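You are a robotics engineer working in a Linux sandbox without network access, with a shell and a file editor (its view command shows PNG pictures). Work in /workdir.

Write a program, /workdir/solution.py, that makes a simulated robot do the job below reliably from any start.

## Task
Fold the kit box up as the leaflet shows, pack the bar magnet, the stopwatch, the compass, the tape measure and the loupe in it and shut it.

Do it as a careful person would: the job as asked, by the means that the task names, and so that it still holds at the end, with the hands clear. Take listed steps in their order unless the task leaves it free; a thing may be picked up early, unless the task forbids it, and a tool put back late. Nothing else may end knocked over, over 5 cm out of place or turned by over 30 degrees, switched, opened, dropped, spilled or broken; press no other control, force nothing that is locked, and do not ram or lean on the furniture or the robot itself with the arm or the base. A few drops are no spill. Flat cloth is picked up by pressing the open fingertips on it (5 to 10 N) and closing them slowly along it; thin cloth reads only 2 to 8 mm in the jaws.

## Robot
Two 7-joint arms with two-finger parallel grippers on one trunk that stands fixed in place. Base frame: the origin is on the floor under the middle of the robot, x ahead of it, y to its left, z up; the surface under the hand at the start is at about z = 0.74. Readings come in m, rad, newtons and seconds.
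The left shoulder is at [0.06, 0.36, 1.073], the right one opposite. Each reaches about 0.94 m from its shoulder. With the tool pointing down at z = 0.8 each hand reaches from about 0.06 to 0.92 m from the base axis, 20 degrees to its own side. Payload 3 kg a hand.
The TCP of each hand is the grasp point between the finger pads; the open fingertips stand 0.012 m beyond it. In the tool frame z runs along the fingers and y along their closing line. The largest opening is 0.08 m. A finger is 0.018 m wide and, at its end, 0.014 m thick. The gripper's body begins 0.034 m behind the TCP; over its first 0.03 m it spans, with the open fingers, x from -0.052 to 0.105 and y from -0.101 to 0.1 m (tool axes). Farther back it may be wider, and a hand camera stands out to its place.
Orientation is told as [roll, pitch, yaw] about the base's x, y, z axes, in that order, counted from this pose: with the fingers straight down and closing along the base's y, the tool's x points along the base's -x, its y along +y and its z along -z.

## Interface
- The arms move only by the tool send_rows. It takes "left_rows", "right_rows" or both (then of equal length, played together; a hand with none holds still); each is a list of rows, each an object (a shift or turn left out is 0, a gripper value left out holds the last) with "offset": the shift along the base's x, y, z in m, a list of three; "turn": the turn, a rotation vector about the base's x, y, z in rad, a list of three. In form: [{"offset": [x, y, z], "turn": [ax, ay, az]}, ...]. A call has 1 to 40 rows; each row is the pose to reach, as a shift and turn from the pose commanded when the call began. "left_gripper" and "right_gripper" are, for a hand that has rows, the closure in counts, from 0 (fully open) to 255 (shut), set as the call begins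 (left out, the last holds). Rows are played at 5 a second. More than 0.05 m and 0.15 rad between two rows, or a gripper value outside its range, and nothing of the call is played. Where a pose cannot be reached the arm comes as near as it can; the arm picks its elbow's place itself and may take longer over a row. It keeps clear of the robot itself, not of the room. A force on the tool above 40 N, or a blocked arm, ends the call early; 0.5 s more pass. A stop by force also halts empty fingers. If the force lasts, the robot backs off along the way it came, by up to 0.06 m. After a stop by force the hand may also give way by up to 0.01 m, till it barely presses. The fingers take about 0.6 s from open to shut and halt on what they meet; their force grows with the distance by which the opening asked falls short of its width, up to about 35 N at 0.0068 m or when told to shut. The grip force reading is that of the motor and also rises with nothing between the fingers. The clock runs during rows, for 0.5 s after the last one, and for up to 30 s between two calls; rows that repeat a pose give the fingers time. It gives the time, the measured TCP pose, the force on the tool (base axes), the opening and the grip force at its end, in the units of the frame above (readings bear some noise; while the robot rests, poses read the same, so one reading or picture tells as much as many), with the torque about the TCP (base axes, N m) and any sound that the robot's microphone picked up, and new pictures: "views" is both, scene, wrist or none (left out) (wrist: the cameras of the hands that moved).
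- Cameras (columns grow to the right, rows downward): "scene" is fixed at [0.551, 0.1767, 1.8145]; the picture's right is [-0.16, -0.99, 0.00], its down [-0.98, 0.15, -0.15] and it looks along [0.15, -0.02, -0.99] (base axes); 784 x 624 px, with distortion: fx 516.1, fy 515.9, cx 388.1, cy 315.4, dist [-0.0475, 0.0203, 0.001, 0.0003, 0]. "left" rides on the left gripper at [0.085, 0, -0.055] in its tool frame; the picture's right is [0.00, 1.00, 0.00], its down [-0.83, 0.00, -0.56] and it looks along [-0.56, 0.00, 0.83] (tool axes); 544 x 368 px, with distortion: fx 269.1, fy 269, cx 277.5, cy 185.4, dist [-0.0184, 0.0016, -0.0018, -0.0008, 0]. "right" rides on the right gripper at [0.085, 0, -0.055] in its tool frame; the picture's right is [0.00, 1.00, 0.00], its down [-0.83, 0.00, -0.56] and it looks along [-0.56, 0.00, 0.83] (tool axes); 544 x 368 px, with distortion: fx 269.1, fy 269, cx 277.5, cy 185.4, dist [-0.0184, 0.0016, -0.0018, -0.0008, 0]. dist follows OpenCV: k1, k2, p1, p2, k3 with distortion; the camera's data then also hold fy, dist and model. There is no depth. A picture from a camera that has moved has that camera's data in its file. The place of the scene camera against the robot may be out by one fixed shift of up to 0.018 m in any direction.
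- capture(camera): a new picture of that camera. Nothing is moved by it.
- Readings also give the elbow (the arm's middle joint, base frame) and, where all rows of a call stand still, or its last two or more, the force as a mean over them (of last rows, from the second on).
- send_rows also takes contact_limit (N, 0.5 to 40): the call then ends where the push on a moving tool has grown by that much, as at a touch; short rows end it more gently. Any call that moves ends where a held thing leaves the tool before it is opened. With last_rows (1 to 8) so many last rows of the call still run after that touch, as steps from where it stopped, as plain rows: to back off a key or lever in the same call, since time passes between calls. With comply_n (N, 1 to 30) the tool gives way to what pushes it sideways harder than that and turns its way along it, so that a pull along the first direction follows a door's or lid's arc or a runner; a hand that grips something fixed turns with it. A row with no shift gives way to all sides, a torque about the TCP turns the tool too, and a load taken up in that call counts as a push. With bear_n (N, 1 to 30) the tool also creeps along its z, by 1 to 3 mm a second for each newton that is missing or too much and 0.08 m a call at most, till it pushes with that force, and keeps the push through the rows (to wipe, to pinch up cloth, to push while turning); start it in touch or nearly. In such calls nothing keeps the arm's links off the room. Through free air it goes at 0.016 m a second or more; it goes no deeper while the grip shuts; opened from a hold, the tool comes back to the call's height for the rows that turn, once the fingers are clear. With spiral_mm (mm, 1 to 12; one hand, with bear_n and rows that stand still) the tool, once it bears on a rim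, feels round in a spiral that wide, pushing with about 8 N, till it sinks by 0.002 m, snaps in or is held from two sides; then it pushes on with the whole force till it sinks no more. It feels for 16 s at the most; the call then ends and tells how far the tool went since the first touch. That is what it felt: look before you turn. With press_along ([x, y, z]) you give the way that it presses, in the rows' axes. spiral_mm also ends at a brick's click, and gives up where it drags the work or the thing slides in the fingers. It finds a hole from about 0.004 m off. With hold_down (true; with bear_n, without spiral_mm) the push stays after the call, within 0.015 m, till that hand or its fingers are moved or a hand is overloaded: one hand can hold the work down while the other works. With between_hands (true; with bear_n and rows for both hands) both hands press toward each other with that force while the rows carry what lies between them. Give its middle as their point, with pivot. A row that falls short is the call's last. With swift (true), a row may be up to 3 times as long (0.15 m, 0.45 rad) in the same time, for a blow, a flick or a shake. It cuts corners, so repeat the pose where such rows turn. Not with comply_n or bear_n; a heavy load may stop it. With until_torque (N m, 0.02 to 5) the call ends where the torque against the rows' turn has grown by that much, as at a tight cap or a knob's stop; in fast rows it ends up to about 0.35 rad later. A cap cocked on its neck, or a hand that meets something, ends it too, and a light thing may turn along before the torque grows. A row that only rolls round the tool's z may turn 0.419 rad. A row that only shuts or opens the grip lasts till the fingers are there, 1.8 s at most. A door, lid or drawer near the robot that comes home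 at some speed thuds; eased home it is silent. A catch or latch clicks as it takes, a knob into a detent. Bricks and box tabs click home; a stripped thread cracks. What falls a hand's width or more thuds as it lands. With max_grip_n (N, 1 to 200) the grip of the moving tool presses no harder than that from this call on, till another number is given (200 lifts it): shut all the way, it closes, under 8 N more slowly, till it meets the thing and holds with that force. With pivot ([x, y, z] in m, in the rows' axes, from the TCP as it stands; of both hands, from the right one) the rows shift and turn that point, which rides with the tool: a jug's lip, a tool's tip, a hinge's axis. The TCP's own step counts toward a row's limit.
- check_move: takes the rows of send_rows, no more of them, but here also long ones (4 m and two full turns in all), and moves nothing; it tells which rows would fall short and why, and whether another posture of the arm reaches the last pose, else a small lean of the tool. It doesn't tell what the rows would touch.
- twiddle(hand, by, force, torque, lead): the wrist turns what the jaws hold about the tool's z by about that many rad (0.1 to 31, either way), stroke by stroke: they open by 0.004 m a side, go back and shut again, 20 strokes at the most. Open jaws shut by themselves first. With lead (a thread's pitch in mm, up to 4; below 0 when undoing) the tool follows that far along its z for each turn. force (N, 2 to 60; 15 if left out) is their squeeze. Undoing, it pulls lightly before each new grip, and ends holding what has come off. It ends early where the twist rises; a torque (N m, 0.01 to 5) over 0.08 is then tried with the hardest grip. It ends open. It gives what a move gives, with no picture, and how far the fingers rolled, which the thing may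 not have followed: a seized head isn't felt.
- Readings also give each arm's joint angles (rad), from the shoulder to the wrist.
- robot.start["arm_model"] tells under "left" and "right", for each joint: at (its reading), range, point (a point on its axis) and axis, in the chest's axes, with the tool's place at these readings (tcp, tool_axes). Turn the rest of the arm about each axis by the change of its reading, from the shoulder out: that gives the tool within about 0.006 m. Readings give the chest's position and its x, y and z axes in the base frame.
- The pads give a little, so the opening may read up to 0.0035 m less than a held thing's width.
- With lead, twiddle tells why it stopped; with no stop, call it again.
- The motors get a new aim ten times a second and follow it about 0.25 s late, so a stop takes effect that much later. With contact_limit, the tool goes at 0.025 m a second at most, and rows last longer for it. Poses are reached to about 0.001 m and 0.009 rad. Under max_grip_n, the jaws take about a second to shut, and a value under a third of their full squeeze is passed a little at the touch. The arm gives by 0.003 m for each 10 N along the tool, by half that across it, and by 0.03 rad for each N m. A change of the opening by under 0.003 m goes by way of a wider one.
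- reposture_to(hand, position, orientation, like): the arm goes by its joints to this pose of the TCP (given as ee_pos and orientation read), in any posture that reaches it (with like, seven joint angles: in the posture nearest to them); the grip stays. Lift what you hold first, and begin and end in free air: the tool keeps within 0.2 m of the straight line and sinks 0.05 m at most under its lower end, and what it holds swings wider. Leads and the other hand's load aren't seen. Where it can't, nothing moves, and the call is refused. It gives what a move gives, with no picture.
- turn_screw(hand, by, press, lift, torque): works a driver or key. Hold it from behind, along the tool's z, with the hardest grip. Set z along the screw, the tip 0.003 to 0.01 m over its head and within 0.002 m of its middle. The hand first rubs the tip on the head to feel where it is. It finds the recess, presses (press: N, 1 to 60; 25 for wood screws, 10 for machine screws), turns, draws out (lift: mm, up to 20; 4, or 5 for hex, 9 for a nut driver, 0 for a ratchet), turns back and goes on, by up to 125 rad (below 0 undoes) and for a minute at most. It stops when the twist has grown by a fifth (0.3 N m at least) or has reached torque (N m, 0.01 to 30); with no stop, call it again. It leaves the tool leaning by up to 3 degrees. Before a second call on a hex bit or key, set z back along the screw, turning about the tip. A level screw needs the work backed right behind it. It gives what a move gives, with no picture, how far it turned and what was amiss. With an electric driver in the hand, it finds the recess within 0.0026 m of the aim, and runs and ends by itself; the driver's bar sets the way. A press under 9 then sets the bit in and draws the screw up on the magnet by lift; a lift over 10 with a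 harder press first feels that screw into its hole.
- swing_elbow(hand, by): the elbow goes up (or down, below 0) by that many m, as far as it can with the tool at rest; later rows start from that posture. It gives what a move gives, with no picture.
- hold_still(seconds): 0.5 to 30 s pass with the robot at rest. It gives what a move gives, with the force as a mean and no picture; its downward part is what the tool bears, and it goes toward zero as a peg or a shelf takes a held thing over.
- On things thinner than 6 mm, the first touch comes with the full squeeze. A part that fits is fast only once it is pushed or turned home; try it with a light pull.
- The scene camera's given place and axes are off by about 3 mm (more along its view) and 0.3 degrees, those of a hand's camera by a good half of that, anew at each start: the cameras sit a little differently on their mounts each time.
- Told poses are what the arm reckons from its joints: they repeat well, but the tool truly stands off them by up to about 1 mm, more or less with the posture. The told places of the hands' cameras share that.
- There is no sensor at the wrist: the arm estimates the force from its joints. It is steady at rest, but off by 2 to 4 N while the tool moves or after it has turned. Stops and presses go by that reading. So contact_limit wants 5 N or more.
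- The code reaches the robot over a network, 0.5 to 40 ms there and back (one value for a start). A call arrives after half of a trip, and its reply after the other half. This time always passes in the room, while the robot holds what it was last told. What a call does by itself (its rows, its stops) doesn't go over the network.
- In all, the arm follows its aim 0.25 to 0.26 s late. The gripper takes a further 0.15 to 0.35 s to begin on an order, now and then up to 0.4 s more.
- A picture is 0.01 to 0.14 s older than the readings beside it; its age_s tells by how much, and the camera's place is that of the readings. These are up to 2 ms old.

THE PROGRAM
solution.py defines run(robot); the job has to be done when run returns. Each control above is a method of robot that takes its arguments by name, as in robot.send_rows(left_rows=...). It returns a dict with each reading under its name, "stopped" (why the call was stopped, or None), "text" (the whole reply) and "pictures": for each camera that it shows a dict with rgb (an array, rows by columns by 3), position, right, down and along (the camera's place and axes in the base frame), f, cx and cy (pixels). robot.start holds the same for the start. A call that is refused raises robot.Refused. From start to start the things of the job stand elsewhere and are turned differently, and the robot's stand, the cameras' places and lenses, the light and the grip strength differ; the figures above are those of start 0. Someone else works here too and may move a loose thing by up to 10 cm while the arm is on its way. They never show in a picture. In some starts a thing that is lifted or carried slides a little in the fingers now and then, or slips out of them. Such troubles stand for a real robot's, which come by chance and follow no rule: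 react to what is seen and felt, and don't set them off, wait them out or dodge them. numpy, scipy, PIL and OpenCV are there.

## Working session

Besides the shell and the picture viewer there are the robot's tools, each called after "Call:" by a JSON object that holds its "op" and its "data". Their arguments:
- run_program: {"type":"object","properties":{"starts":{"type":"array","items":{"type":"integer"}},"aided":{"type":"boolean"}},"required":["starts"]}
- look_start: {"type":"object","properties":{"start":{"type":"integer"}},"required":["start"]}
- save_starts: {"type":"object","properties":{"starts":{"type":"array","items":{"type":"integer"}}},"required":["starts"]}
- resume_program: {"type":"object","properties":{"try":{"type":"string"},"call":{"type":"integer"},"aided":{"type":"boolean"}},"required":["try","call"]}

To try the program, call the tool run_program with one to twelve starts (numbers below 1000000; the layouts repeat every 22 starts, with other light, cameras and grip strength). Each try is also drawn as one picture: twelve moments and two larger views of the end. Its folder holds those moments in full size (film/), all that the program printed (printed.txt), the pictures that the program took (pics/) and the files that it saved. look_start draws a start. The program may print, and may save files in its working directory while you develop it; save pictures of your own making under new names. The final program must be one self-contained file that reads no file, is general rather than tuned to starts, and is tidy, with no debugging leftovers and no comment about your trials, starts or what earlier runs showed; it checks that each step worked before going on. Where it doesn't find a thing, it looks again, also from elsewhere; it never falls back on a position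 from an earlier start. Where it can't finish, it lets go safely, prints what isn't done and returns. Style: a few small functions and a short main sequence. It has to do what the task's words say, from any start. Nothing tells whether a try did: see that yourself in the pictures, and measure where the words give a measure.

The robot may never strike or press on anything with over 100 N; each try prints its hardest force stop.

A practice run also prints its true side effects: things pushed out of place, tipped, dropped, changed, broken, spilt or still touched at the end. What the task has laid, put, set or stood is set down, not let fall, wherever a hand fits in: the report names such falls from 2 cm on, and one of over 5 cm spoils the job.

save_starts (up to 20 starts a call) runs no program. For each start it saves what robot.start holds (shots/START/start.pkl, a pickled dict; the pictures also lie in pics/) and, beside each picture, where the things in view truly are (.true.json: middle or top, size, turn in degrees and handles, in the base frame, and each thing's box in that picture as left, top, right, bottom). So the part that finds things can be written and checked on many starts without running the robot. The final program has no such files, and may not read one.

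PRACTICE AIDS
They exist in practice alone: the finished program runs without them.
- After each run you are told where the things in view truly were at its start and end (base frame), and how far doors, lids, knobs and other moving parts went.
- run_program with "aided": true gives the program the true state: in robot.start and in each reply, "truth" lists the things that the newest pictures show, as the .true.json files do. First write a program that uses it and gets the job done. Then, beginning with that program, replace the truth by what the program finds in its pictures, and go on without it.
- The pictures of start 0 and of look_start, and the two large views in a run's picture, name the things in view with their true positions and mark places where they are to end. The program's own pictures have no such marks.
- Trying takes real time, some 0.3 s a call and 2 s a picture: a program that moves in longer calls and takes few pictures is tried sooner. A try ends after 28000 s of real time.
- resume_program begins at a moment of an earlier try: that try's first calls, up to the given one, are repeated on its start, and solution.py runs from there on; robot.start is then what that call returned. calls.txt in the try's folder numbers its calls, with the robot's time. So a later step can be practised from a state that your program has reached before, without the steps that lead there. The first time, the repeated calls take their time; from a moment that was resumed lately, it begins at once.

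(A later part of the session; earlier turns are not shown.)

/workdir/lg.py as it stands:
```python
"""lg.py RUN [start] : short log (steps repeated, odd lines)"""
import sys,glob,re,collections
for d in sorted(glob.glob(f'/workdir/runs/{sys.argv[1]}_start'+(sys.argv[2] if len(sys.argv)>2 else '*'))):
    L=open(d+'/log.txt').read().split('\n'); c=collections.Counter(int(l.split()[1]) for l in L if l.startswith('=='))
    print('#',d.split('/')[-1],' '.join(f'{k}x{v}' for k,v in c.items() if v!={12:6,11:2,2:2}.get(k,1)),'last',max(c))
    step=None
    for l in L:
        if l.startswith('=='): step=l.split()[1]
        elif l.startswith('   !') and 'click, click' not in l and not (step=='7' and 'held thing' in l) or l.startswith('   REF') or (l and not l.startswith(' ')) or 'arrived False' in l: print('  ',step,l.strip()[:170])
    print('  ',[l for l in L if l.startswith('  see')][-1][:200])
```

Call:
{"op": "run_program", "data": {"starts": [117,118,119,120], "aided": true}}

```text
start 117: the program ran to its end; ended at 897 s after 413 calls; force stops 0; side effects: none; picture: runs/047_start117/film.png
truly, at the start (base frame, m): kit box middle [0.697, 0.08, 0.741], turned -178.0 degrees; bar magnet middle [0.74, 0.335, 0.748], turned -73.0 degrees; kit box inside top [0.697, 0.078, 0.743], turned -178.0 degrees; stopwatch middle [0.851, -0.272, 0.748], turned -109.0 degrees; compass middle [0.573, 0.317, 0.748], turned -77.0 degrees; tape measure middle [0.83, 0.262, 0.749], turned -102.0 degrees; loupe middle [0.819, -0.369, 0.751], turned -72.0 degrees; kit box lid flap middle [0.708, -0.227, 0.741], turned to 0.0 degrees (shut 90.0, open 0.0); kit box inner wall middle [0.691, 0.244, 0.741], turned to -0.0 degrees (shut 90.0, open 0.0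); kit box wall top middle [0.692, 0.216, 0.741], turned to -0.0 degrees (shut 90.0, open 0.0); kit box right lid wing middle [0.603, -0.136, 0.741], turned to 0.0 degrees (shut 90.0, open 0.0); kit box lid middle [0.704, -0.129, 0.741], turned to 0.0 degrees (shut 90.0, open 0.0); kit box right front ear middle [0.581, 0.183, 0.741], turned to -0.0 degrees (shut 90.0, open 0.0); kit box front wall middle [0.693, 0.187, 0.741], turned to -0.0 degrees (shut 90.0, open 0.0); kit box left lid wing middle [0.806, -0.129, 0.741], turned to 0.0 degrees (shut 90.0, open 0.0); kit box left front ear middle [0.805, 0.191, 0.741], turned to -0.0 degrees (shut 90.0, open 0.0)
truly, at the end (base frame, m): kit box middle [0.63, 0.041, 0.741], turned -180.0 degrees; kit box wall top middle [0.63, 0.119, 0.793], turned to 89.7 degrees (shut 90.0, open 0.0); kit box lid flap middle [0.63, 0.111, 0.772], turned to 87.2 degrees (shut 90.0, open 0.0); kit box front wall middle [0.63, 0.123, 0.767], turned to 89.4 degrees (shut 90.0, open 0.0); kit box right front ear middle [0.573, 0.119, 0.767], turned to 89.6 degrees (shut 90.0, open 0.0); kit box inner wall middle [0.63, 0.116, 0.767], turned to 89.5 degrees (shut 90.0, open 0.0); kit box lid middle [0.63, 0.034, 0.793], turned to 92.4 degrees (shut 90.0, open 0.0); kit box back wall middle [0.63, -0.042, 0.767], turned to 87.5 degrees (shut 90.0, open 0.0); kit box right lid wing middle [0.549, 0.037, 0.773], turned to 91.9 degrees (shut 90.0, open 0.0); kit box right back ear middle [0.572, -0.038, 0.767], turned to 89.5 degrees (shut 90.0, open 0.0); kit box right side middle [0.543, 0.041, 0.767], turned to 89.3 degrees (shut 90.0, open 0.0); kit box left lid wing middle [0.712, 0.037, 0.773], turned to 91.2 degrees (shut 90.0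, open 0.0); kit box left side middle [0.717, 0.041, 0.767], turned to 89.7 degrees (shut 90.0, open 0.0); box leaflet middle [0.997, 0.12, 0.873], turned -85.0 degrees
truly, parts that move: kit box lid flap turns from 90 (shut) to 0 (open) degrees: 0 at the start, 0 to 134.8 on the way, 87.2 at the end; kit box inner wall turns from 90 (shut) to 0 (open) degrees: -0 at the start, -0 to 109.6 on the way, 89.5 at the end; kit box wall top turns from 90 (shut) to 0 (open) degrees: -0 at the start, -0.3 to 96.8 on the way, 89.7 at the end; kit box right lid wing turns from 90 (shut) to 0 (open) degrees: 0 at the start, 0 to 157.6 on the way, 91.9 at the end; kit box lid turns from 90 (shut) to 0 (open) degrees: 0 at the start, -3.2 to 92.4 on the way, 92.4 at the end; kit box right front ear turns from 90 (shut) to 0 (open) degrees: -0 at the start, -35.7 to 155.8 on the way, 89.6 at the end; kit box front wall turns from 90 (shut) to 0 (open) degrees: -0 at the start, -0 to 91.1 on the way, 89.4 at the end; kit box left lid wing turns from 90 (shut) to 0 (open) degrees: 0 at the start, 0 to 156.6 on the way, 91.2 at the end
the bar magnet is no longer where it was
The box is folded, packed and shut.
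END t 897.4 0.338

start 118: the program ran to its end; ended at 882 s after 420 calls; force stops 0; side effects: none; picture: runs/047_start118/film.png
truly, at the start (base frame, m): kit box middle [0.693, 0.056, 0.741], turned 179.0 degrees; bar magnet middle [0.762, 0.382, 0.748], turned -75.0 degrees; kit box inside top [0.692, 0.054, 0.743], turned 179.0 degrees; stopwatch middle [0.824, -0.341, 0.748], turned -112.0 degrees; compass middle [0.67, 0.29, 0.748], turned -102.0 degrees; tape measure middle [0.838, 0.339, 0.749], turned -60.0 degrees; loupe middle [0.606, -0.323, 0.751], turned -55.0 degrees; kit box right lid wing middle [0.587, -0.155, 0.741], turned to 0.0 degrees (shut 90.0, open 0.0); kit box right front ear middle [0.583, 0.166, 0.741], turned to -0.0 degrees (shut 90.0, open 0.0); kit box right back ear middle [0.578, -0.049, 0.741], turned to 0.0 degrees (shut 90.0, open 0.0); kit box inner wall middle [0.696, 0.22, 0.741], turned to -0.0 degrees (shut 90.0, open 0.0); kit box wall top middle [0.695, 0.192, 0.741], turned to -0.0 degrees (shut 90.0, open 0.0); kit box lid middle [0.688, -0.153, 0.741], turned to 0.0 degrees (shut 90.0, open 0.0); kit box front wall middle [0.695, 0.163, 0.741], turned to -0.0 degrees (shut 90.0, open 0.0); kit box lid flap middle [0.686, -0.251, 0.741], turned to 0.0 degrees (shut 90.0, open 0.0); kit box back wall middle [0.69, -0.051, 0.741], turned to -0.0 degrees (shut 90.0, open 0.0)
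truly, at the end (base frame, m): kit box middle [0.629, 0.041, 0.741], turned -180.0 degrees; kit box wall top middle [0.628, 0.12, 0.793], turned to 88.3 degrees (shut 90.0, open 0.0); kit box lid flap middle [0.628, 0.111, 0.772], turned to 87.3 degrees (shut 90.0, open 0.0); kit box front wall middle [0.628, 0.123, 0.767], turned to 89.4 degrees (shut 90.0, open 0.0); kit box right front ear middle [0.571, 0.119, 0.767], turned to 89.6 degrees (shut 90.0, open 0.0); kit box inner wall middle [0.628, 0.116, 0.768], turned to 90.9 degrees (shut 90.0, open 0.0); kit box lid middle [0.629, 0.034, 0.793], turned to 92.4 degrees (shut 90.0, open 0.0); kit box back wall middle [0.629, -0.042, 0.767], turned to 87.5 degrees (shut 90.0, open 0.0); kit box right lid wing middle [0.548, 0.037, 0.773], turned to 92.5 degrees (shut 90.0, open 0.0); kit box right back ear middle [0.571, -0.038, 0.767], turned to 89.5 degrees (shut 90.0, open 0.0); kit box right side middle [0.542, 0.041, 0.767], turned to 89.3 degrees (shut 90.0, open 0.0); kit box left lid wing middle [0.71, 0.038, 0.773], turned to 92.2 degrees (shut 90.0, open 0.0); kit box left side middle [0.716, 0.041, 0.767], turned to 89.4 degrees (shut 90.0, open 0.0)
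truly, parts that move: kit box right lid wing turns from 90 (shut) to 0 (open) degrees: 0 at the start, 0 to 158.8 on the way, 92.5 at the end; kit box right front ear turns from 90 (shut) to 0 (open) degrees: -0 at the start, -29 to 156.5 on the way, 89.6 at the end; kit box right back ear turns from 90 (shut) to 0 (open) degrees: 0 at the start, -28.9 to 156.3 on the way, 89.5 at the end; kit box inner wall turns from 90 (shut) to 0 (open) degrees: -0 at the start, -0 to 108.4 on the way, 90.9 at the end; kit box wall top turns from 90 (shut) to 0 (open) degrees: -0 at the start, -0.3 to 96.9 on the way, 88.3 at the end; kit box lid turns from 90 (shut) to 0 (open) degrees: 0 at the start, -3.2 to 92.4 on the way, 92.4 at the end; kit box front wall turns from 90 (shut) to 0 (open) degrees: -0 at the start, -0 to 91.3 on the way, 89.4 at the end; kit box lid flap turns from 90 (shut) to 0 (open) degrees: 0 at the start, 0 to 136 on the way, 87.3 at the end
The box is folded, packed and shut.
END t 882.4 0.3311

start 119: the program ran to its end; ended at 892 s after 416 calls; force stops 0; side effects: none; picture: runs/047_start119/film.png
truly, at the start (base frame, m): kit box middle [0.699, 0.079, 0.741], turned 179.0 degrees; bar magnet middle [0.763, 0.375, 0.748], turned -99.0 degrees; kit box inside top [0.699, 0.078, 0.743], turned 179.0 degrees; stopwatch middle [0.776, -0.359, 0.748], turned -105.0 degrees; compass middle [0.674, 0.325, 0.748], turned -105.0 degrees; tape measure middle [0.839, 0.357, 0.749], turned -98.0 degrees; loupe middle [0.601, -0.317, 0.751], turned -47.0 degrees; kit box right lid wing middle [0.595, -0.132, 0.741], turned to 0.0 degrees (shut 90.0, open 0.0); kit box right front ear middle [0.588, 0.188, 0.741], turned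 to -0.0 degrees (shut 90.0, open 0.0); kit box lid flap middle [0.696, -0.227, 0.741], turned to 0.0 degrees (shut 90.0, open 0.0); kit box lid middle [0.697, -0.13, 0.741], turned to 0.0 degrees (shut 90.0, open 0.0); kit box right back ear middle [0.586, -0.026, 0.741], turned to 0.0 degrees (shut 90.0, open 0.0); kit box inner wall middle [0.701, 0.244, 0.741], turned to -0.0 degrees (shut 90.0, open 0.0); kit box wall top middle [0.7, 0.215, 0.741], turned to -0.0 degrees (shut 90.0, open 0.0); kit box right side middle [0.587, 0.081, 0.741], turned to 0.0 degrees (shut 90.0, open 0.0); kit box front wall middle [0.7, 0.187, 0.741], turned to -0.0 degrees (shut 90.0, open 0.0)
truly, at the end (base frame, m): kit box middle [0.63, 0.043, 0.741], turned -180.0 degrees; kit box wall top middle [0.63, 0.121, 0.793], turned to 89.6 degrees (shut 90.0, open 0.0); kit box lid flap middle [0.63, 0.113, 0.772], turned to 87.3 degrees (shut 90.0, open 0.0); kit box front wall middle [0.63, 0.125, 0.767], turned to 89.4 degrees (shut 90.0, open 0.0); kit box right front ear middle [0.572, 0.121, 0.767], turned to 89.6 degrees (shut 90.0, open 0.0); kit box inner wall middle [0.63, 0.118, 0.767], turned to 89.6 degrees (shut 90.0, open 0.0); kit box lid middle [0.63, 0.036, 0.793], turned to 92.4 degrees (shut 90.0, open 0.0); kit box right lid wing middle [0.548, 0.039, 0.773], turned to 92.4 degrees (shut 90.0, open 0.0); kit box back wall middle [0.63, -0.04, 0.767], turned to 87.5 degrees (shut 90.0, open 0.0); kit box right back ear middle [0.571, -0.035, 0.767], turned to 89.6 degrees (shut 90.0, open 0.0); kit box right side middle [0.543, 0.043, 0.767], turned to 89.3 degrees (shut 90.0, open 0.0); kit box left lid wing middle [0.71, 0.039, 0.773], turned to 93.9 degrees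 (shut 90.0, open 0.0); kit box left side middle [0.716, 0.043, 0.767], turned to 89.7 degrees (shut 90.0, open 0.0)
truly, parts that move: kit box right lid wing turns from 90 (shut) to 0 (open) degrees: 0 at the start, 0 to 158.3 on the way, 92.4 at the end; kit box right front ear turns from 90 (shut) to 0 (open) degrees: -0 at the start, -31.2 to 156.2 on the way, 89.6 at the end; kit box lid flap turns from 90 (shut) to 0 (open) degrees: 0 at the start, 0 to 136.2 on the way, 87.3 at the end; kit box lid turns from 90 (shut) to 0 (open) degrees: 0 at the start, -3.3 to 92.4 on the way, 92.4 at the end; kit box right back ear turns from 90 (shut) to 0 (open) degrees: 0 at the start, -31.1 to 158.1 on the way, 89.6 at the end; kit box inner wall turns from 90 (shut) to 0 (open) degrees: -0 at the start, -0 to 106.7 on the way, 89.6 at the end; kit box wall top turns from 90 (shut) to 0 (open) degrees: -0 at the start, -0.4 to 97 on the way, 89.6 at the end; kit box right side turns from 90 (shut) to 0 (open) degrees: 0 at the start, 0 to 147.7 on the way, 89.3 at the end
the grip on the compass missed
The box is folded, packed and shut.
END t 892.0 0.319

start 120: the program ran to its end; ended at 899 s after 415 calls; force stops 0; side effects: none; picture: runs/047_start120/film.png
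truly, at the start (base frame, m): kit box middle [0.694, 0.067, 0.741], turned -177.0 degrees; bar magnet middle [0.724, 0.358, 0.748], turned -79.0 degrees; kit box inside top [0.694, 0.065, 0.743], turned -177.0 degrees; stopwatch middle [0.835, -0.349, 0.748], turned -106.0 degrees; compass middle [0.58, 0.293, 0.748], turned -55.0 degrees; tape measure middle [0.891, 0.333, 0.749], turned -111.0 degrees; loupe middle [0.649, -0.335, 0.751], turned -51.0 degrees; kit box lid flap middle [0.71, -0.239, 0.741], turned to 0.0 degrees (shut 90.0, open 0.0); kit box lid middle [0.705, -0.142, 0.741], turned to 0.0 degrees (shut 90.0, open 0.0); kit box right lid wing middle [0.603, -0.151, 0.741], turned to 0.0 degrees (shut 90.0, open 0.0); kit box left lid wing middle [0.806, -0.14, 0.741], turned to 0.0 degrees (shut 90.0, open 0.0); kit box back wall middle [0.699, -0.04, 0.741], turned to -0.0 degrees (shut 90.0, open 0.0); kit box right back ear middle [0.587, -0.046, 0.741], turned to 0.0 degrees (shut 90.0, open 0.0); kit box left back ear middle [0.811, -0.034, 0.741], turned to 0.0 degrees (shut 90.0, open 0.0); kit box right front ear middle [0.576, 0.168, 0.741], turned to -0.0 degrees (shut 90.0, open 0.0); kit box inner wall middle [0.685, 0.231, 0.741], turned to -0.0 degrees (shut 90.0, open 0.0)
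truly, at the end (base frame, m): kit box middle [0.629, 0.04, 0.741], turned -180.0 degrees; kit box wall top middle [0.629, 0.119, 0.793], turned to 89.3 degrees (shut 90.0, open 0.0); kit box lid flap middle [0.629, 0.11, 0.772], turned to 87.3 degrees (shut 90.0, open 0.0); kit box front wall middle [0.629, 0.122, 0.767], turned to 89.4 degrees (shut 90.0, open 0.0); kit box right front ear middle [0.571, 0.118, 0.767], turned to 89.6 degrees (shut 90.0, open 0.0); kit box inner wall middle [0.629, 0.115, 0.767], turned to 89.9 degrees (shut 90.0, open 0.0); kit box lid middle [0.629, 0.033, 0.793], turned to 92.4 degrees (shut 90.0, open 0.0); kit box back wall middle [0.629, -0.043, 0.767], turned to 87.5 degrees (shut 90.0, open 0.0); kit box right back ear middle [0.57, -0.038, 0.767], turned to 89.4 degrees (shut 90.0, open 0.0); kit box right lid wing middle [0.548, 0.036, 0.773], turned to 92.7 degrees (shut 90.0, open 0.0); kit box right side middle [0.542, 0.04, 0.767], turned to 89.3 degrees (shut 90.0, open 0.0); kit box left lid wing middle [0.71, 0.036, 0.773], turned to 91.5 degrees (shut 90.0, open 0.0); kit box left side middle [0.715, 0.04, 0.767], turned to 89.4 degrees (shut 90.0, open 0.0)
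truly, parts that move: kit box lid flap turns from 90 (shut) to 0 (open) degrees: 0 at the start, 0 to 136.4 on the way, 87.3 at the end; kit box lid turns from 90 (shut) to 0 (open) degrees: 0 at the start, -3.2 to 92.4 on the way, 92.4 at the end; kit box right lid wing turns from 90 (shut) to 0 (open) degrees: 0 at the start, 0 to 158.9 on the way, 92.7 at the end; kit box left lid wing turns from 90 (shut) to 0 (open) degrees: 0 at the start, 0 to 156.7 on the way, 91.5 at the end; kit box back wall turns from 90 (shut) to 0 (open) degrees: -0 at the start, -0.2 to 90.5 on the way, 87.5 at the end; kit box right back ear turns from 90 (shut) to 0 (open) degrees: 0 at the start, -27.9 to 156.1 on the way, 89.4 at the end; kit box left back ear turns from 90 (shut) to 0 (open) degrees: 0 at the start, -28.1 to 157.1 on the way, 89.8 at the end; kit box right front ear turns from 90 (shut) to 0 (open) degrees: -0 at the start, -27.9 to 156.5 on the way, 89.6 at the end
The box is folded, packed and shut.
END t 898.7 0.3271
```

```bash
cd /workdir; python3 lg.py 047 | cut -c1-200; grep -h -E 'swing' runs/047_*/log.txt | head -8; grep -h -o -E '^== [0-9]+ .*emax.*' runs/047_start117/log.txt | sed -E 's/== ([0-9]+).*emax/\1/' | tr '\n' ';'
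```

```text
# 047_start117 12x8 last 14
   12 the bar magnet is no longer where it was
   12 ! 268 swing_elbow ['left hand out of reach, approached as far as the arm can: row 1']
   14 The box is folded, packed and shut.
   14 END t 897.4 0.338
     see 413 elb 0.27 fit 0.99 box [630.1  41.3   0.6] err [0.1 0.3 0.6] tilt 0 bac=90 lid=91 | true NS=89 NFE=90 FFE=90 NBE=90 fro=89 top=90 inn=90 bac=88 lid=92 NW=92 fla=87
# 047_start118 1x2 2x3 last 14
   14 The box is folded, packed and shut.
   14 END t 882.4 0.3311
     see 420 elb 0.27 fit 0.99 box [629.5  42.4   0.6] err [0.5 1.4 0.6] tilt 0 bac=88 lid=87 | true NFE=90 FFE=90 fro=89 top=88 inn=91 bac=88 lid=92 NW=92 fla=87
# 047_start119 1x2 12x7 last 14
   12 the grip on the compass missed
   14 The box is folded, packed and shut.
   14 END t 892.0 0.319
     see 416 elb 0.25 fit 0.99 box [630.5  42.8   0.3] err [ 0.5 -0.2  0.3] tilt 0 bac=89 lid=91 | true NFE=90 FFE=90 fro=89 top=90 inn=90 bac=88 lid=92 NW=92 fla=87
# 047_start120 2x3 12x7 last 14
   14 The box is folded, packed and shut.
   14 END t 898.7 0.3271
     see 415 elb 0.26 fit 0.99 box [627.7  41.1   0.1] err [-1.3  1.1  0.1] tilt 0 bac=92 lid=85 | true NFE=90 FFE=90 NBE=89 fro=89 top=89 inn=90 bac=88 lid=92 fla=87
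   swing 268 [0.3291, 0.3708, 1.2568]
   ! 268 swing_elbow ['left hand out of reach, approached as far as the arm can: row 1']
0 0.000;1 0.359;2 0.342;2 0.342;3 0.342;4 0.350;5 0.339;6 0.373;7 0.382;8 0.399;9 0.318;10 0.322;11 0.325;11 0.328;12 0.326;12 0.371;12 0.389;12 0.347;12 0.347;12 0.353;12 0.350;12 0.349;13 0.348;14 0.294;
```

```bash
cd /workdir && sed -n '/== 12/,/== 13/p' runs/047_start119/log.txt | cut -c1-170 | grep -B9 -A6 'missed' | grep -v 'see '; for s in 117 118 119 120; do sed -n '/== 7 /,/== 8/p' runs/047_start$s/log.txt | grep -E 'click|g(8|9|1[0-9])\.' | awk '{printf "%s ", ($0 ~ /click/) ? "CLICK" : $NF}'; echo; grep -E '  things' runs/047_start$s/log.txt | tail -1; done
```

```text
  things 308 bar (584,3) e2,-1 stop(638,34) e-4,1 comp(676,326) e2,1 tape(842,359) e3,2 loup(601,-341) e1,-1
     309 l [675.9 326.7 252.5] F[-0.8  2.1 -0.9] g80.0
     310 l [676.8 325.8  87. ] F[-1.   2.3 -0.8] g80.0
  things 312 comp(676,323) e2,-2
     313 l [675.8 322.8  40.9] F[-0.8  1.3  0.8] g63.0
     314 l [676.6 324.   17.1] F[0.7 0.3 0.1] g63.0
     315 l [676.6 324.1  17. ] F[ 0.5  0.8 -0.5] g0.0
     316 l [676.6 324.1  17.1] F[ 0.6  0.7 -0.5] g63.4
the grip on the compass missed
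     317 l [677.1 190.2 141.6] F[ 0.1  0.  -0.8] g63.4
     318 r [ 590.8 -190.4  352.2] F[-2.9 -1.  -0.7] g80.0
     319 l [676.9 189.7 142.8] F[ 0.4  0.2 -0.8] g63.4
     320 r [ 589.8 -190.5  351.9] F[-1.7 -0.1 -0.3] g80.0
== 12 pack the five things (call 320, t=687) emax 0.347
     321 l [590.6 249.1 351.9] F[-0.4  2.6  0.3] g80.0 | r [ 590.1 -250.7  352.2] F[-1.   1.4 -0.3] g80.0
g17.1 g9.1 g9.5 g9.5 CLICK g9.5 g9.5 g14.3 g14.3 
  things 366 bar (591,3) e1,-1 stop(643,38) e-6,2 comp(688,67) e-0,1 tape(603,78) e1,-1 loup(680,-10) e1,-1
g19.8 g18.7 g16.6 g14.0 g9.4 g9.4 g9.4 CLICK g9.4 g9.4 g14.4 g14.4 
  things 373 bar (589,2) e1,-2 stop(640,37) e-4,1 comp(688,67) e2,3 tape(601,82) e2,4 loup(677,-12) e2,-3
g18.1 g9.1 g9.3 g9.4 CLICK g9.4 g9.4 g14.4 g14.4 
  things 369 bar (591,2) e2,-3 stop(642,37) e-5,0 comp(688,65) e2,-1 tape(602,79) e2,-1 loup(680,-10) e3,-3
g19.8 g15.1 g9.2 g9.4 g9.4 CLICK g9.4 g9.4 g14.4 g14.4 
  things 368 bar (587,6) e-0,0 stop(639,38) e-7,4 comp(685,68) e-2,1 tape(600,81) e1,1 loup(674,-10) e0,-0
```

View /workdir/runs/047_start119/film.png

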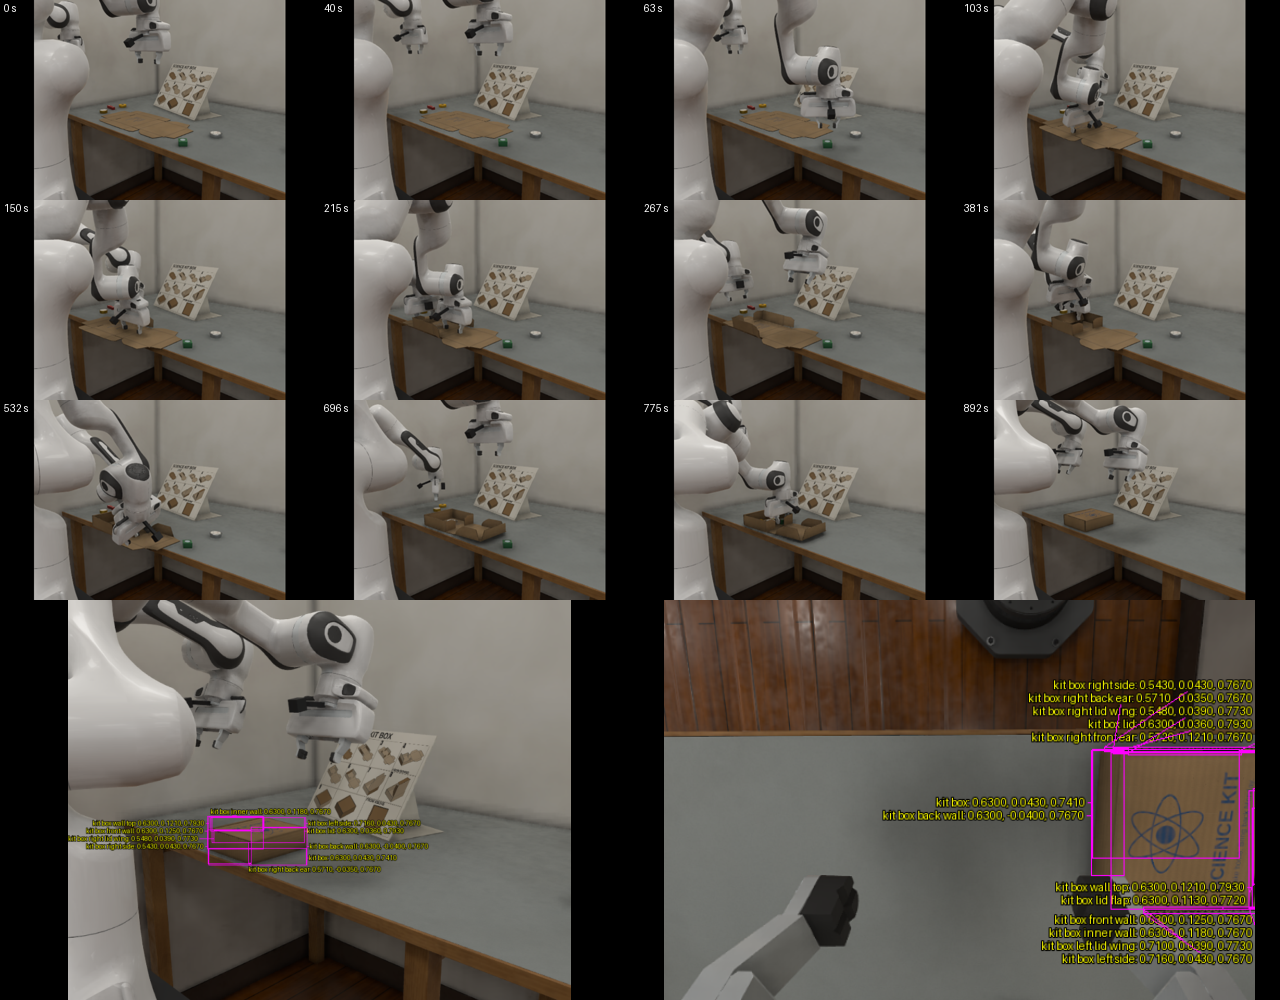

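```bash
cd /workdir; wc -l src/*.py; cat mk.py; cat src/a_head.py src/b_model.py
```

```text
   54 src/a_head.py
   80 src/b_model.py
  203 src/c_see.py
  158 src/d_move.py
  134 src/e_plan.py
  159 src/f_pack.py
  320 src/g_fold.py
   59 src/h_run.py
 1167 total
"""mk.py [final] | [stop=N] [verbose] [resume=RUN:STEP[:k]]  -> solution.py"""
import sys,glob,json
a=dict((x.split('=')+[1])[:2] for x in sys.argv[1:])
src=''.join(open(f).read() for f in sorted(glob.glob('/workdir/src/*.py')))
if 'final' not in a:
    res=None
    if 'resume' in a:
        run,step,*k=a['resume'].split(':'); d=glob.glob(f'/workdir/runs/{run}*')[0]
        res=[r for r in map(json.loads,open(d+'/states.txt')) if r['step']==int(step)][int(k[0]) if k else 0]
        print('resume',d,'call',res['call'])
    src+=f"\nRESUME={res!r}\nSTOP={a.get('stop')}\nVERBOSE={'verbose' in a}\n"+open('/workdir/dbg.py').read()
    if 'extra' in a: src+=open('/workdir/'+a['extra']).read()
open('/workdir/solution.py','w').write(src); compile(src,'solution.py','exec'); print(len(src.splitlines()),'lines')
"""Fold the kit box, pack the five things in it and shut it.

Lengths are in mm and angles in degrees. The room frame is the base frame lowered onto
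the table top. The box frame has its origin in the middle of the box's floor, with X away
from the robot and Y toward the front wall, which lies on the robot's left.
"""
from collections import namedtuple
from contextlib import suppress
from functools import partial
from itertools import product, takewhile

import cv2
import numpy as np
from scipy.ndimage import maximum_filter1d
from scipy.optimize import minimize
from scipy.spatial.transform import Rotation

TABLE_Z = 740
HANDS = ('left', 'right')
SIDE = {'left': 1, 'right': -1}
X, Y, Z = np.eye(3)
ROOM = np.zeros(3)
TRIES = 3
AGAIN = True                    # what a step returns when it wants another round


class Trouble(Exception):
    """A step did not work."""


def vec(*parts):
    return np.array(parts, float)


def turn(axis, angle):
    return cv2.Rodrigues(axis * np.radians(angle))[0]


def ray(angle, zero=X, quarter=Y):
    """The direction that lies at this angle from `zero` toward `quarter`."""
    return zero * np.cos(np.radians(angle)) + quarter * np.sin(np.radians(angle))


def wrap(angle, period):
    return (angle + period / 2) % period - period / 2


def place(frame, points):
    """Points of a frame (x, y, yaw) on the table, in the room."""
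    return points @ turn(Z, frame[2]).T + vec(frame[0], frame[1], 0)


def unplace(frame, points):
    return (points - vec(frame[0], frame[1], 0)) @ turn(Z, frame[2])


# ---------------------------------------------------------------- the box and the things

def make_panels():
    """name: (parent, a point of its crease, direction away from it, corners) on the flat blank."""
    def strip(*edge):
        return list(edge) + [(-x, y) for x, y in edge[::-1]]

    panels = {
        'floor': (None, (0, 0), Y, strip((86.6, -81.5), (86.6, 81.5))),
        'front': ('floor', (0, 81.5), Y, strip((88, 81.5), (88, 132.5))),
        'top': ('front', (0, 132.5), Y, strip((86, 132.5), (86, 139.4))),
        'inner': ('top', (0, 139.4), Y, strip((85, 139.4), (82, 188.5))),
        'back': ('floor', (0, -81.5), -Y, strip((88, -81.5), (88, -132.8))),
        'lid': ('back', (0, -132.8), -Y, strip((82, -132.8), (82, -285.6))),
        'flap': ('lid', (0, -285.6), -Y, strip((77, -285.6), (66, -329)))}
    wing = [(8, 0), (16, 17), (26, 26), (38, 34), (55, 42), (130, 42), (146, 0)]
    side = [(86.6, -78.3), (138.2, -78.3), (138.2, 78.3), (86.6, 78.3)]
    ear = [(89.5, 78.3), (136.3, 78.3), (136.3, 117), (127, 136.5), (89.5, 136.5)]
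    for s, end in ((1, 'far'), (-1, 'near')):
        panels[end + ' wing'] = ('lid', (s * 82, 0), s * X, [(s * (82 + h), -132.8 - a) for a, h in wing])
        panels[end + ' side'] = ('floor', (s * 86.6, 0), s * X, [(s * x, y) for x, y in side])
        for t, which in ((1, 'front'), (-1, 'back')):
            panels[f'{end} {which} ear'] = (end + ' side', (0, t * 78.3), t * Y, [(s * x, t * y) for x, y in ear])
    return {name: (parent, vec(*crease, 1.5), np.cross(out, Z), np.c_[corners, [1.5] * len(corners)])
            for name, (parent, crease, out, corners) in panels.items()}


PANELS = make_panels()
CONTENTS = np.array(list(product((-84, 84), (-78, 74), (3, 25))))


def box_faces(frame, folds):
    """(corners, normal) of each panel in the room, with the creases folded by `folds`."""
    moves, faces = {None: (turn(Z, frame[2]), vec(frame[0], frame[1], 0))}, {}
    for name, (parent, crease, axis, corners) in PANELS.items():
        R, shift = moves[parent]
        fold = turn(axis, folds.get(name, 0))
        R, shift = moves[name] = R @ fold, shift + R @ (crease - fold @ crease)
        faces[name] = corners @ R.T + shift, R[:, 2]
    return faces


# tint: None for a thing known by its white dial. A thing's spot is (x, y, direction of its
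# width). grips: directions of the jaws, counted from there. slot: its spot in the box.
Thing = namedtuple('Thing', 'tint width length height grips slot')
ANY_WAY = range(-90, 90, 15)
THINGS = {
    'bar magnet': Thing((0.99, -0.06), 18, 72, 16, [0], (-48, -36, 31)),
    'stopwatch': Thing(None, 50, None, 17, range(-45, 46, 15), (6, -5, 82)),
    'compass': Thing(None, 45, None, 17, ANY_WAY, (52, 23, 97)),
    'tape measure': Thing((0.25, -1.24), 48, None, 18, ANY_WAY, (-33, 37, 17)),
    'loupe': Thing((-0.5, -0.34), 34, 34, 22, [0, 90], (41, -51, 1))}
CROWN = np.array([(x, -y, 0) for x in (-4, 4) for y in (28, 34)])


def rim(name, inset=0):
    """Points round the foot of a thing, about its own middle."""
    thing = THINGS[name]
    if thing.length is None:
        return np.array([ray(a) * (thing.width / 2 - inset) for a in range(0, 360, 15)])
    corners = np.array([(1, 1, 0), (-1, 1, 0), (-1, -1, 0), (1, -1, 0)]) * (thing.width / 2, thing.length / 2, 0)
    return np.linspace(corners, np.roll(corners, 1, 0), 6, endpoint=False).reshape(-1, 3)


def footprint(name):
    return np.r_[rim(name), CROWN] if name == 'stopwatch' else rim(name)


def in_box(frame, spot):
    return bool(np.all(np.abs(unplace(frame, vec(*spot[:2], 0))) < 76))


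def lid_room(frame, points):
    """How far points in the box keep from where the lid's wings and flap come down."""
    x, y, _ = unplace(frame, points).T
    return min(80.5 - np.abs(x).max(), 68.5 - y.max())
```

```bash
cd /workdir; cat src/c_see.py src/d_move.py
```

```text
# ---------------------------------------------------------------- seeing

RIM = 6                         # width of the table's wooden rim
CARD_TINT = (0.20, -0.26)       # log(red / green) and log(blue / green), against the grey table
FINGER = np.array([(x, y, z) for z, w, out in ((2, 12, 58), (-46, 16, 74)) for x in (-w, w) for y in (35, out)])


class View:
    """An undistorted hand-camera picture, with its colours taken against the table's grey."""

    def __init__(self, picture, pose, mount):
        lens = np.array([[picture['f'], 0, picture['cx']], [0, picture['fy'], picture['cy']], [0, 0, 1]])
        tip, R = pose
        self.eye = vec(*picture['position']) * 1000 - TABLE_Z * Z + R @ mount
        self.matrix = lens @ np.array([picture[k] for k in ('right', 'down', 'along')])
        rgb = cv2.undistort(picture['rgb'].astype(np.float32) + 5, lens, vec(*picture['dist']))
        clear = (rgb.min(2) >= 5).astype(np.uint8)
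        for s in (1, -1):
            cv2.fillConvexPoly(clear, cv2.convexHull(self.pixels(tip + FINGER * (1, s, 1) @ R.T).astype(np.int32)), 0)
        self.clear = cv2.erode(clear, np.ones((5, 5))) > 0
        log = np.log(cv2.GaussianBlur(rgb, (0, 0), 0.8) + 1e-3)
        colour = np.dstack([log[..., 0] - log[..., 1], log[..., 2] - log[..., 1], log[..., 1]])
        rows, cols = np.indices(clear.shape)
        rays = np.dstack([cols, rows, np.ones(clear.shape)]) @ np.linalg.inv(self.matrix).T
        self.ground = self.eye + rays * (self.eye[2] / np.maximum(-rays[..., 2:], 1e-3))
        seen = colour[self.clear & (np.linalg.norm(self.ground - self.eye, axis=2) < 3 * self.eye[2])]
        warmth = seen[:, 0] - seen[:, 1]
        self.colour = colour - np.median(seen[warmth < np.percentile(warmth, 12) + 0.2], axis=0)

    def pixels(self, points):
        p = (points - self.eye) @ self.matrix.T
        return p[..., :2] / np.maximum(p[..., 2:], 1)

    def like(self, tint, deeper=1.0):
        """From 1 where a pixel has this tint, or one up to `deeper` times as strong, down to -1."""
        tint = vec(*tint)
        strength = np.clip(self.colour[..., :2] @ tint / (tint @ tint), 1, deeper)
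        off = np.linalg.norm(self.colour[..., :2] - strength[..., None] * tint, axis=2) / np.linalg.norm(tint)
        return (np.clip(2 - 4 * off, -1, 1) * self.clear).astype(np.float32)

    def card(self, edge):
        """Card against the table, in light or shade; against the wooden floor, in full light only."""
        lit = np.minimum(self.like(CARD_TINT), np.clip(4 + 10 * self.colour[..., 2], -1, 1))
        return np.where(self.ground[..., 0] > edge + RIM + 4, self.like(CARD_TINT, 1.6), lit * 0.4 * self.clear).astype(np.float32)

    def white(self):
        """Colourless and brighter than its surroundings."""
        light = self.colour[..., 2]
        around = cv2.medianBlur(np.clip(128 + 80 * light, 0, 255).astype(np.uint8), 151) / 80 - 1.6
        grey = 3 - 16 * np.linalg.norm(self.colour[..., :2], axis=2)
        white = np.clip(np.minimum(10 * (light - around) - 2.3, grey), -1, 1) * self.clear
        return cv2.morphologyEx(white.astype(np.float32), cv2.MORPH_CLOSE, np.ones((3, 3)))

    def sample(self, layer, points):
        """The values of a layer of the picture at these points; 0 where they are out of sight."""
        where = self.pixels(points).astype(np.float32)
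        return cv2.remap(layer.astype(np.float32), where[..., 0], where[..., 1], cv2.INTER_LINEAR)

    def cover(self, shapes):
        """The pixels that these convex shapes cover."""
        mask = np.zeros(self.clear.shape, np.uint8)
        for corners in shapes:
            cv2.fillConvexPoly(mask, cv2.convexHull((self.pixels(corners) * 16).astype(np.int32)), 1, shift=4)
        return mask


def climb(score, start, steps):
    """The best of `score` near `start`, by trying ever smaller steps."""
    now, best = vec(*start), score(start)
    for size in (8, 4, 2, 1, 0.5):
        better = True
        while better:
            better = False
            for step in np.r_[np.diag(steps), -np.diag(steps)] * size:
                while (value := score(now + step)) > best:
                    now, best, better = now + step, value, True
    return now, best


def polish(score, start, steps):
    """Go on from there in directions that change several values at once."""
    simplex = start + 8 * np.r_[[0 * start], np.diag(steps)]
    return minimize(lambda at: -score(at), start, method='Nelder-Mead', options={'initial_simplex': simplex, 'xatol': 0.2, 'fatol': 5}).x


def box_cover(view, frame, folds):
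    faces = box_faces(frame, folds).values()
    return view.cover([corners + 1.5 * normal * np.sign(normal @ (view.eye - corners[0])) for corners, normal in faces])


def agreement(views, edge, frame, folds):
    """How well the box's outline agrees with the card seen over the table, up to 1. Things may lie in the box."""
    right = total = 0
    for view in views:
        card = view.card(edge) * (view.ground[..., 0] > edge + RIM + 4)
        card = np.where(view.cover([place(frame, CONTENTS)]), np.maximum(card, 0), card)
        mask = box_cover(view, frame, folds)
        halo = cv2.dilate(mask, np.ones((61, 61))) - mask
        right += (card * mask).sum() - (np.maximum(card, 0) * halo).sum()
        total += (np.abs(card) * mask).sum()
    return right / max(total, 5000)


def fit_box(views, edge, frame, folds, free=()):
    """Lay the box's outline on the card in the views: its frame, its folds and how well it fits.

    The `free` creases are measured too; where the views cannot tell, they stay as given.
    """
    cards = [view.card(edge) for view in views]
    given = vec(*(folds.get(name, 0) for name in free))

    def state(guess):
        return guess[:3], {**folds, **dict(zip(free, guess[3:]))}

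    def score(guess):
        covered = sum(card.ravel() @ box_cover(view, *state(guess)).ravel() for card, view in zip(cards, views))
        return covered - np.abs(guess[3:] - given).sum()

    steps = [1, 1, 0.3] + [1.5] * len(free)
    guess = np.r_[climb(lambda at: score(np.r_[at, given]), frame, steps[:3])[0], given]
    for _ in range(1 + bool(free)):
        scan = [np.r_[guess[:3], angles] for angles in product(range(0, 91, 15), repeat=len(free))]
        guess = polish(score, climb(score, max([guess] + scan, key=score), steps)[0], steps)
    return *state(guess), agreement(views, edge, *state(guess))


def find_box(views, edge, folds, free=(), near=None):
    """The best fit of the box: `near` this frame if it fits well there, else anywhere on the table."""
    starts = [vec(edge + 150, y, yaw) for yaw in (0, -40, 40) for y in (50, 150, -50)]
    fits = []
    for start in starts if near is None else [near] + starts:
        fits.append(fit_box(views, edge, start, folds, free))
        if fits[-1][2] > 0.92:
            break
    return max(fits, key=lambda fit: fit[2])


def find_edge(views):
    """x of the table's front edge: its wooden rim ends where the grey top begins."""
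    xs = np.arange(450, 650, 0.5)
    points = np.stack(np.meshgrid(xs, np.arange(-450, 450, 5.0), [0.0], indexing='ij'), -1)[:, :, 0]
    warm = sum(view.sample(view.clear & (view.colour[..., 0] - view.colour[..., 1] > 0.25), points) for view in views)
    seen = sum(view.sample(view.clear, points) for view in views)
    wood = xs[(warm.sum(1) > 0.8 * seen.sum(1)) & (seen.sum(1) > 60)]
    return wood.max() - RIM if len(wood) else None


def thing_cover(view, name, spot, floor):
    """The pixels that show a thing's tint, or its dial."""
    thing = THINGS[name]
    if thing.tint is None:
        return view.cover([place(spot, rim(name, inset=3) + (floor + thing.height - 1) * Z)])
    return view.cover([place(spot, np.r_[rim(name), rim(name) + thing.height * Z] + floor * Z)])


def read_dial(view, middle):
    """Whose dial this is, by the brass round it, and the way in which its red hand points."""
    dial = middle + np.array([[r * ray(a) for r in range(6, 26)] for a in range(0, 360, 3)])
    red, blue = (view.sample(view.colour[..., i], dial) for i in (0, 1))
    brass = np.percentile((-blue - 1.3 * red)[:, 13:].max(1), 75) > 0.1
    return 'compass' if brass else 'stopwatch', 3 * red[:, :12].mean(1).argmax()


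def sightings(view, name, frame):
    """(how well it fits, spot) for each patch of the view that may be this thing."""
    thing = THINGS[name]
    layer = view.like(thing.tint, 1.3) if thing.tint else view.white()
    for patch in cv2.findContours((layer > 0).astype(np.uint8), cv2.RETR_LIST, cv2.CHAIN_APPROX_NONE)[0]:
        hull = cv2.convexHull(patch)
        if cv2.contourArea(hull) < 60:
            continue
        shadow = cv2.moments(view.ground[hull[..., 1], hull[..., 0], :2].astype(np.float32))
        sight = vec(shadow['m10'], shadow['m01'], 0) / max(shadow['m00'], 1) - view.eye
        level = thing.height / 2 if thing.tint else thing.height - 1
        floor = 3 * in_box(frame, view.eye + sight * (1 - level / view.eye[2]))
        x, y, z = view.eye + sight * (1 - (floor + level) / view.eye[2])
        size = thing_cover(view, name, (x, y, 0), floor).sum()
        if abs(y) > 560 or not 480 < x < 1080 or not 0.4 * size < cv2.contourArea(hull) < 1.6 * size:
            continue
        if thing.tint:
            filled = cv2.fillConvexPoly(layer.copy(), hull, 1).ravel()
            spot, _ = max((climb(lambda at: filled @ thing_cover(view, name, at, floor).ravel(), (x, y, a), [1, 1, 2])
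                           for a in (range(0, 180, 30) if thing.length else [0])), key=lambda found: found[1])
        else:
            owner, pointer = read_dial(view, vec(x, y, z))
            spot = vec(x, y, pointer + 90)
            if owner != name:
                continue
        mask = thing_cover(view, name, spot, floor)
        halo = cv2.dilate(mask, np.ones((3, 3)), iterations=3 + int(np.sqrt(size) / 6)) - cv2.dilate(mask, np.ones((5, 5)))
        yield ((layer > 0) * mask).sum() / max(size, mask.sum()) - ((layer > 0) * halo).sum() / halo.sum(), spot


def find_things(views, frame, names):
    """name: spot of each of these things that the views show."""
    spots = {}
    for name in names:
        found = [pair for view in views for pair in sightings(view, name, frame) if pair[0] > 0.4]
        if found:
            spots[name] = max(found, key=lambda pair: pair[0])[1]
    return spots


# ---------------------------------------------------------------- moving
# A pose is the point between the fingertips and a lean: (x, y, z, yaw, roll, pitch). With no
# lean the fingers point down, the jaws lie along Y and the camera is on the robot's side.

DOWNWARD = np.diag([-1.0, 1, -1])
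UPRIGHT = (0, 0, 0)
OPEN = 80


def axes(lean):
    return turn(Y, lean[2]) @ turn(X, lean[1]) @ turn(Z, lean[0]) @ DOWNWARD


def wrist_yaw(hand, yaw):
    """The same yaw, within the range of that wrist."""
    return wrap(yaw + 60 * SIDE[hand], 360) - 60 * SIDE[hand]


def lean_of(hand, R):
    yaw, roll, pitch = Rotation.from_matrix(R @ DOWNWARD).as_euler('zxy', degrees=True)
    return wrist_yaw(hand, yaw), roll, pitch


def pose(tip, lean):
    return np.r_[tip, lean].astype(float)


def above(at, rise):
    return at + vec(0, 0, rise, 0, 0, 0)


def level(at, height):
    return above(at, height - at[2])


def backed(at, length):
    """The pose that lies this far back along the fingers."""
    return pose(at[:3] - length * axes(at[3:])[:, 2], at[3:])


def counts(gap):
    return int(round(255 * (1 - min(gap, OPEN) / OPEN)))


class Hands:
    """The two hands. Poses are given in `frame`; a move that ends early raises Trouble."""

    def __init__(self, robot):
        self.robot, self.reply = robot, robot.start
        self.frame = ROOM
        self.mount = {hand: np.zeros(3) for hand in HANDS}
        self.clicks = 0

    def tool(self, hand):
        """The fingertips' place and the tool's axes in the room."""
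        R = Rotation.from_euler('xyz', self.reply[hand + '_orientation']).as_matrix() @ DOWNWARD
        return vec(*self.reply[hand + '_ee_pos']) * 1000 - TABLE_Z * Z + 12 * R[:, 2], R

    def pose(self, hand):
        tip, R = self.tool(hand)
        return pose(unplace(self.frame, tip), lean_of(hand, turn(Z, -self.frame[2]) @ R))

    def gap(self, hand):
        return self.reply[hand + '_finger_gap'] * 1000

    def row(self, hand, at):
        tip, R = self.tool(hand)
        goal = turn(Z, self.frame[2]) @ axes(at[3:])
        offset = place(self.frame, at[:3]) - tip - 12 * (goal[:, 2] - R[:, 2])
        return {'offset': (offset / 1000).tolist(), 'turn': Rotation.from_matrix(goal @ R.T).as_rotvec().tolist()}

    def send(self, **call):
        self.reply = self.robot.send_rows(**call)
        text = self.reply['text']
        self.clicks += sum(line.count('click') for line in text.splitlines() if line.startswith('heard'))
        return self.reply['stopped'] or ('out of reach' in text and 'a pose is out of reach')

    def play(self, paths, step=40, **options):
        """Take the hands through their poses together, by `step` mm a row at most."""
        corners = np.array([[self.pose(hand), *path] for hand, path in paths.items()]).swapaxes(0, 1)
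        poses, spin = [], min(0.75 * step, 7.5)
        for a, b in zip(corners, corners[1:]):
            rows = max(np.linalg.norm((b - a)[:, :3], axis=1).max() / step, np.abs(b - a)[:, 3:].sum(1).max() / spin, 1)
            poses += list(np.linspace(a, b, int(np.ceil(rows)) + 1)[1:])
        while poses:
            batch = list(takewhile(lambda at: np.abs(at - poses[0])[:, 3].max() < 140, poses[:40]))
            poses = poses[len(batch):]
            stop = self.send(**{hand + '_rows': [self.row(hand, at[i]) for at in batch] for i, hand in enumerate(paths)}, **options)
            if stop and 'contact_limit' in options:
                return
            if stop:
                raise Trouble(stop)

    def move(self, hand, *path, gap=None, **options):
        if gap is not None:
            options[hand + '_gripper'] = counts(gap)
        self.play({hand: path}, **options)

    def grip(self, hand, gap, force=200):
        """Open or shut the jaws where they are; the opening that they come to."""
        self.send(**{hand + '_rows': [{'offset': [0, 0, 0]}] * 3, hand + '_gripper': counts(gap)}, max_grip_n=force)
        return self.gap(hand)

    def lift(self, hand, rise):
        self.move(hand, *(above(self.pose(hand), z) for z in (2, 5, 10, rise)))

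    def feel(self, hand, at, step=0.8, limit=5):
        """Go to this pose, or till the hand meets something; how far short it stays."""
        self.move(hand, at, step=step, contact_limit=limit)
        return np.linalg.norm((self.pose(hand) - at)[:3])

    def bear(self, hand, force, *path, step=10):
        """Push down with this force along the path, and keep pushing till the hand is moved."""
        self.move(hand, *path, *[path[-1] if path else self.pose(hand)] * 5, step=step,
                  bear_n=force, press_along=[0, 0, -1], hold_down=True)

    def press(self, hand, at, force):
        """Set the fingertips on card that lies on the table and hold it down."""
        start = level(at, 9 + 9 * np.sin(np.radians(abs(at[4]))))
        self.move(hand, above(start, 25), above(start, 6), start)
        self.feel(hand, above(start, -10))
        self.bear(hand, force)

    def wait(self, seconds):
        self.reply = self.robot.hold_still(seconds=seconds)

    def views(self, *hands):
        self.wait(0.5)
        return [View(self.robot.capture(camera=hand)['pictures'][hand], self.tool(hand), self.mount[hand]) for hand in hands]

    def tuck_elbow(self):
        """Keep the left elbow from straying toward the wall."""
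        if self.reply['left_elbow'][1] > 0.36:
            with suppress(self.robot.Refused):
                self.reply = self.robot.swing_elbow(hand='left', by=0.1)

    def withdraw(self, left):
        """Draw both hands back, the left one to this pose in the room and the right one to its mirror image."""
        self.frame = ROOM
        ends = {'left': left, 'right': left * (1, -1, 1, -1, -1, 1)}
        self.play({hand: [backed(self.pose(hand), max(210 - self.pose(hand)[2], 0)), ends[hand]] for hand in HANDS},
                  left_gripper=0, right_gripper=0)
        self.tuck_elbow()

    def come_free(self):
        """Let go of any card and take the hands apart and off the walls, one at a time and each as far as it can."""
        self.frame = ROOM
        self.tuck_elbow()
        for hand in HANDS:
            if self.gap(hand) < 30:
                self.grip(hand, 34)
        for hand in HANDS * 2:
            at = self.pose(hand)
            clear = backed(at, max(130 - at[2], 0))
            with suppress(Trouble):
                self.move(hand, clear, np.r_[clear[0], 190 * SIDE[hand], clear[2:]], step=15)
```

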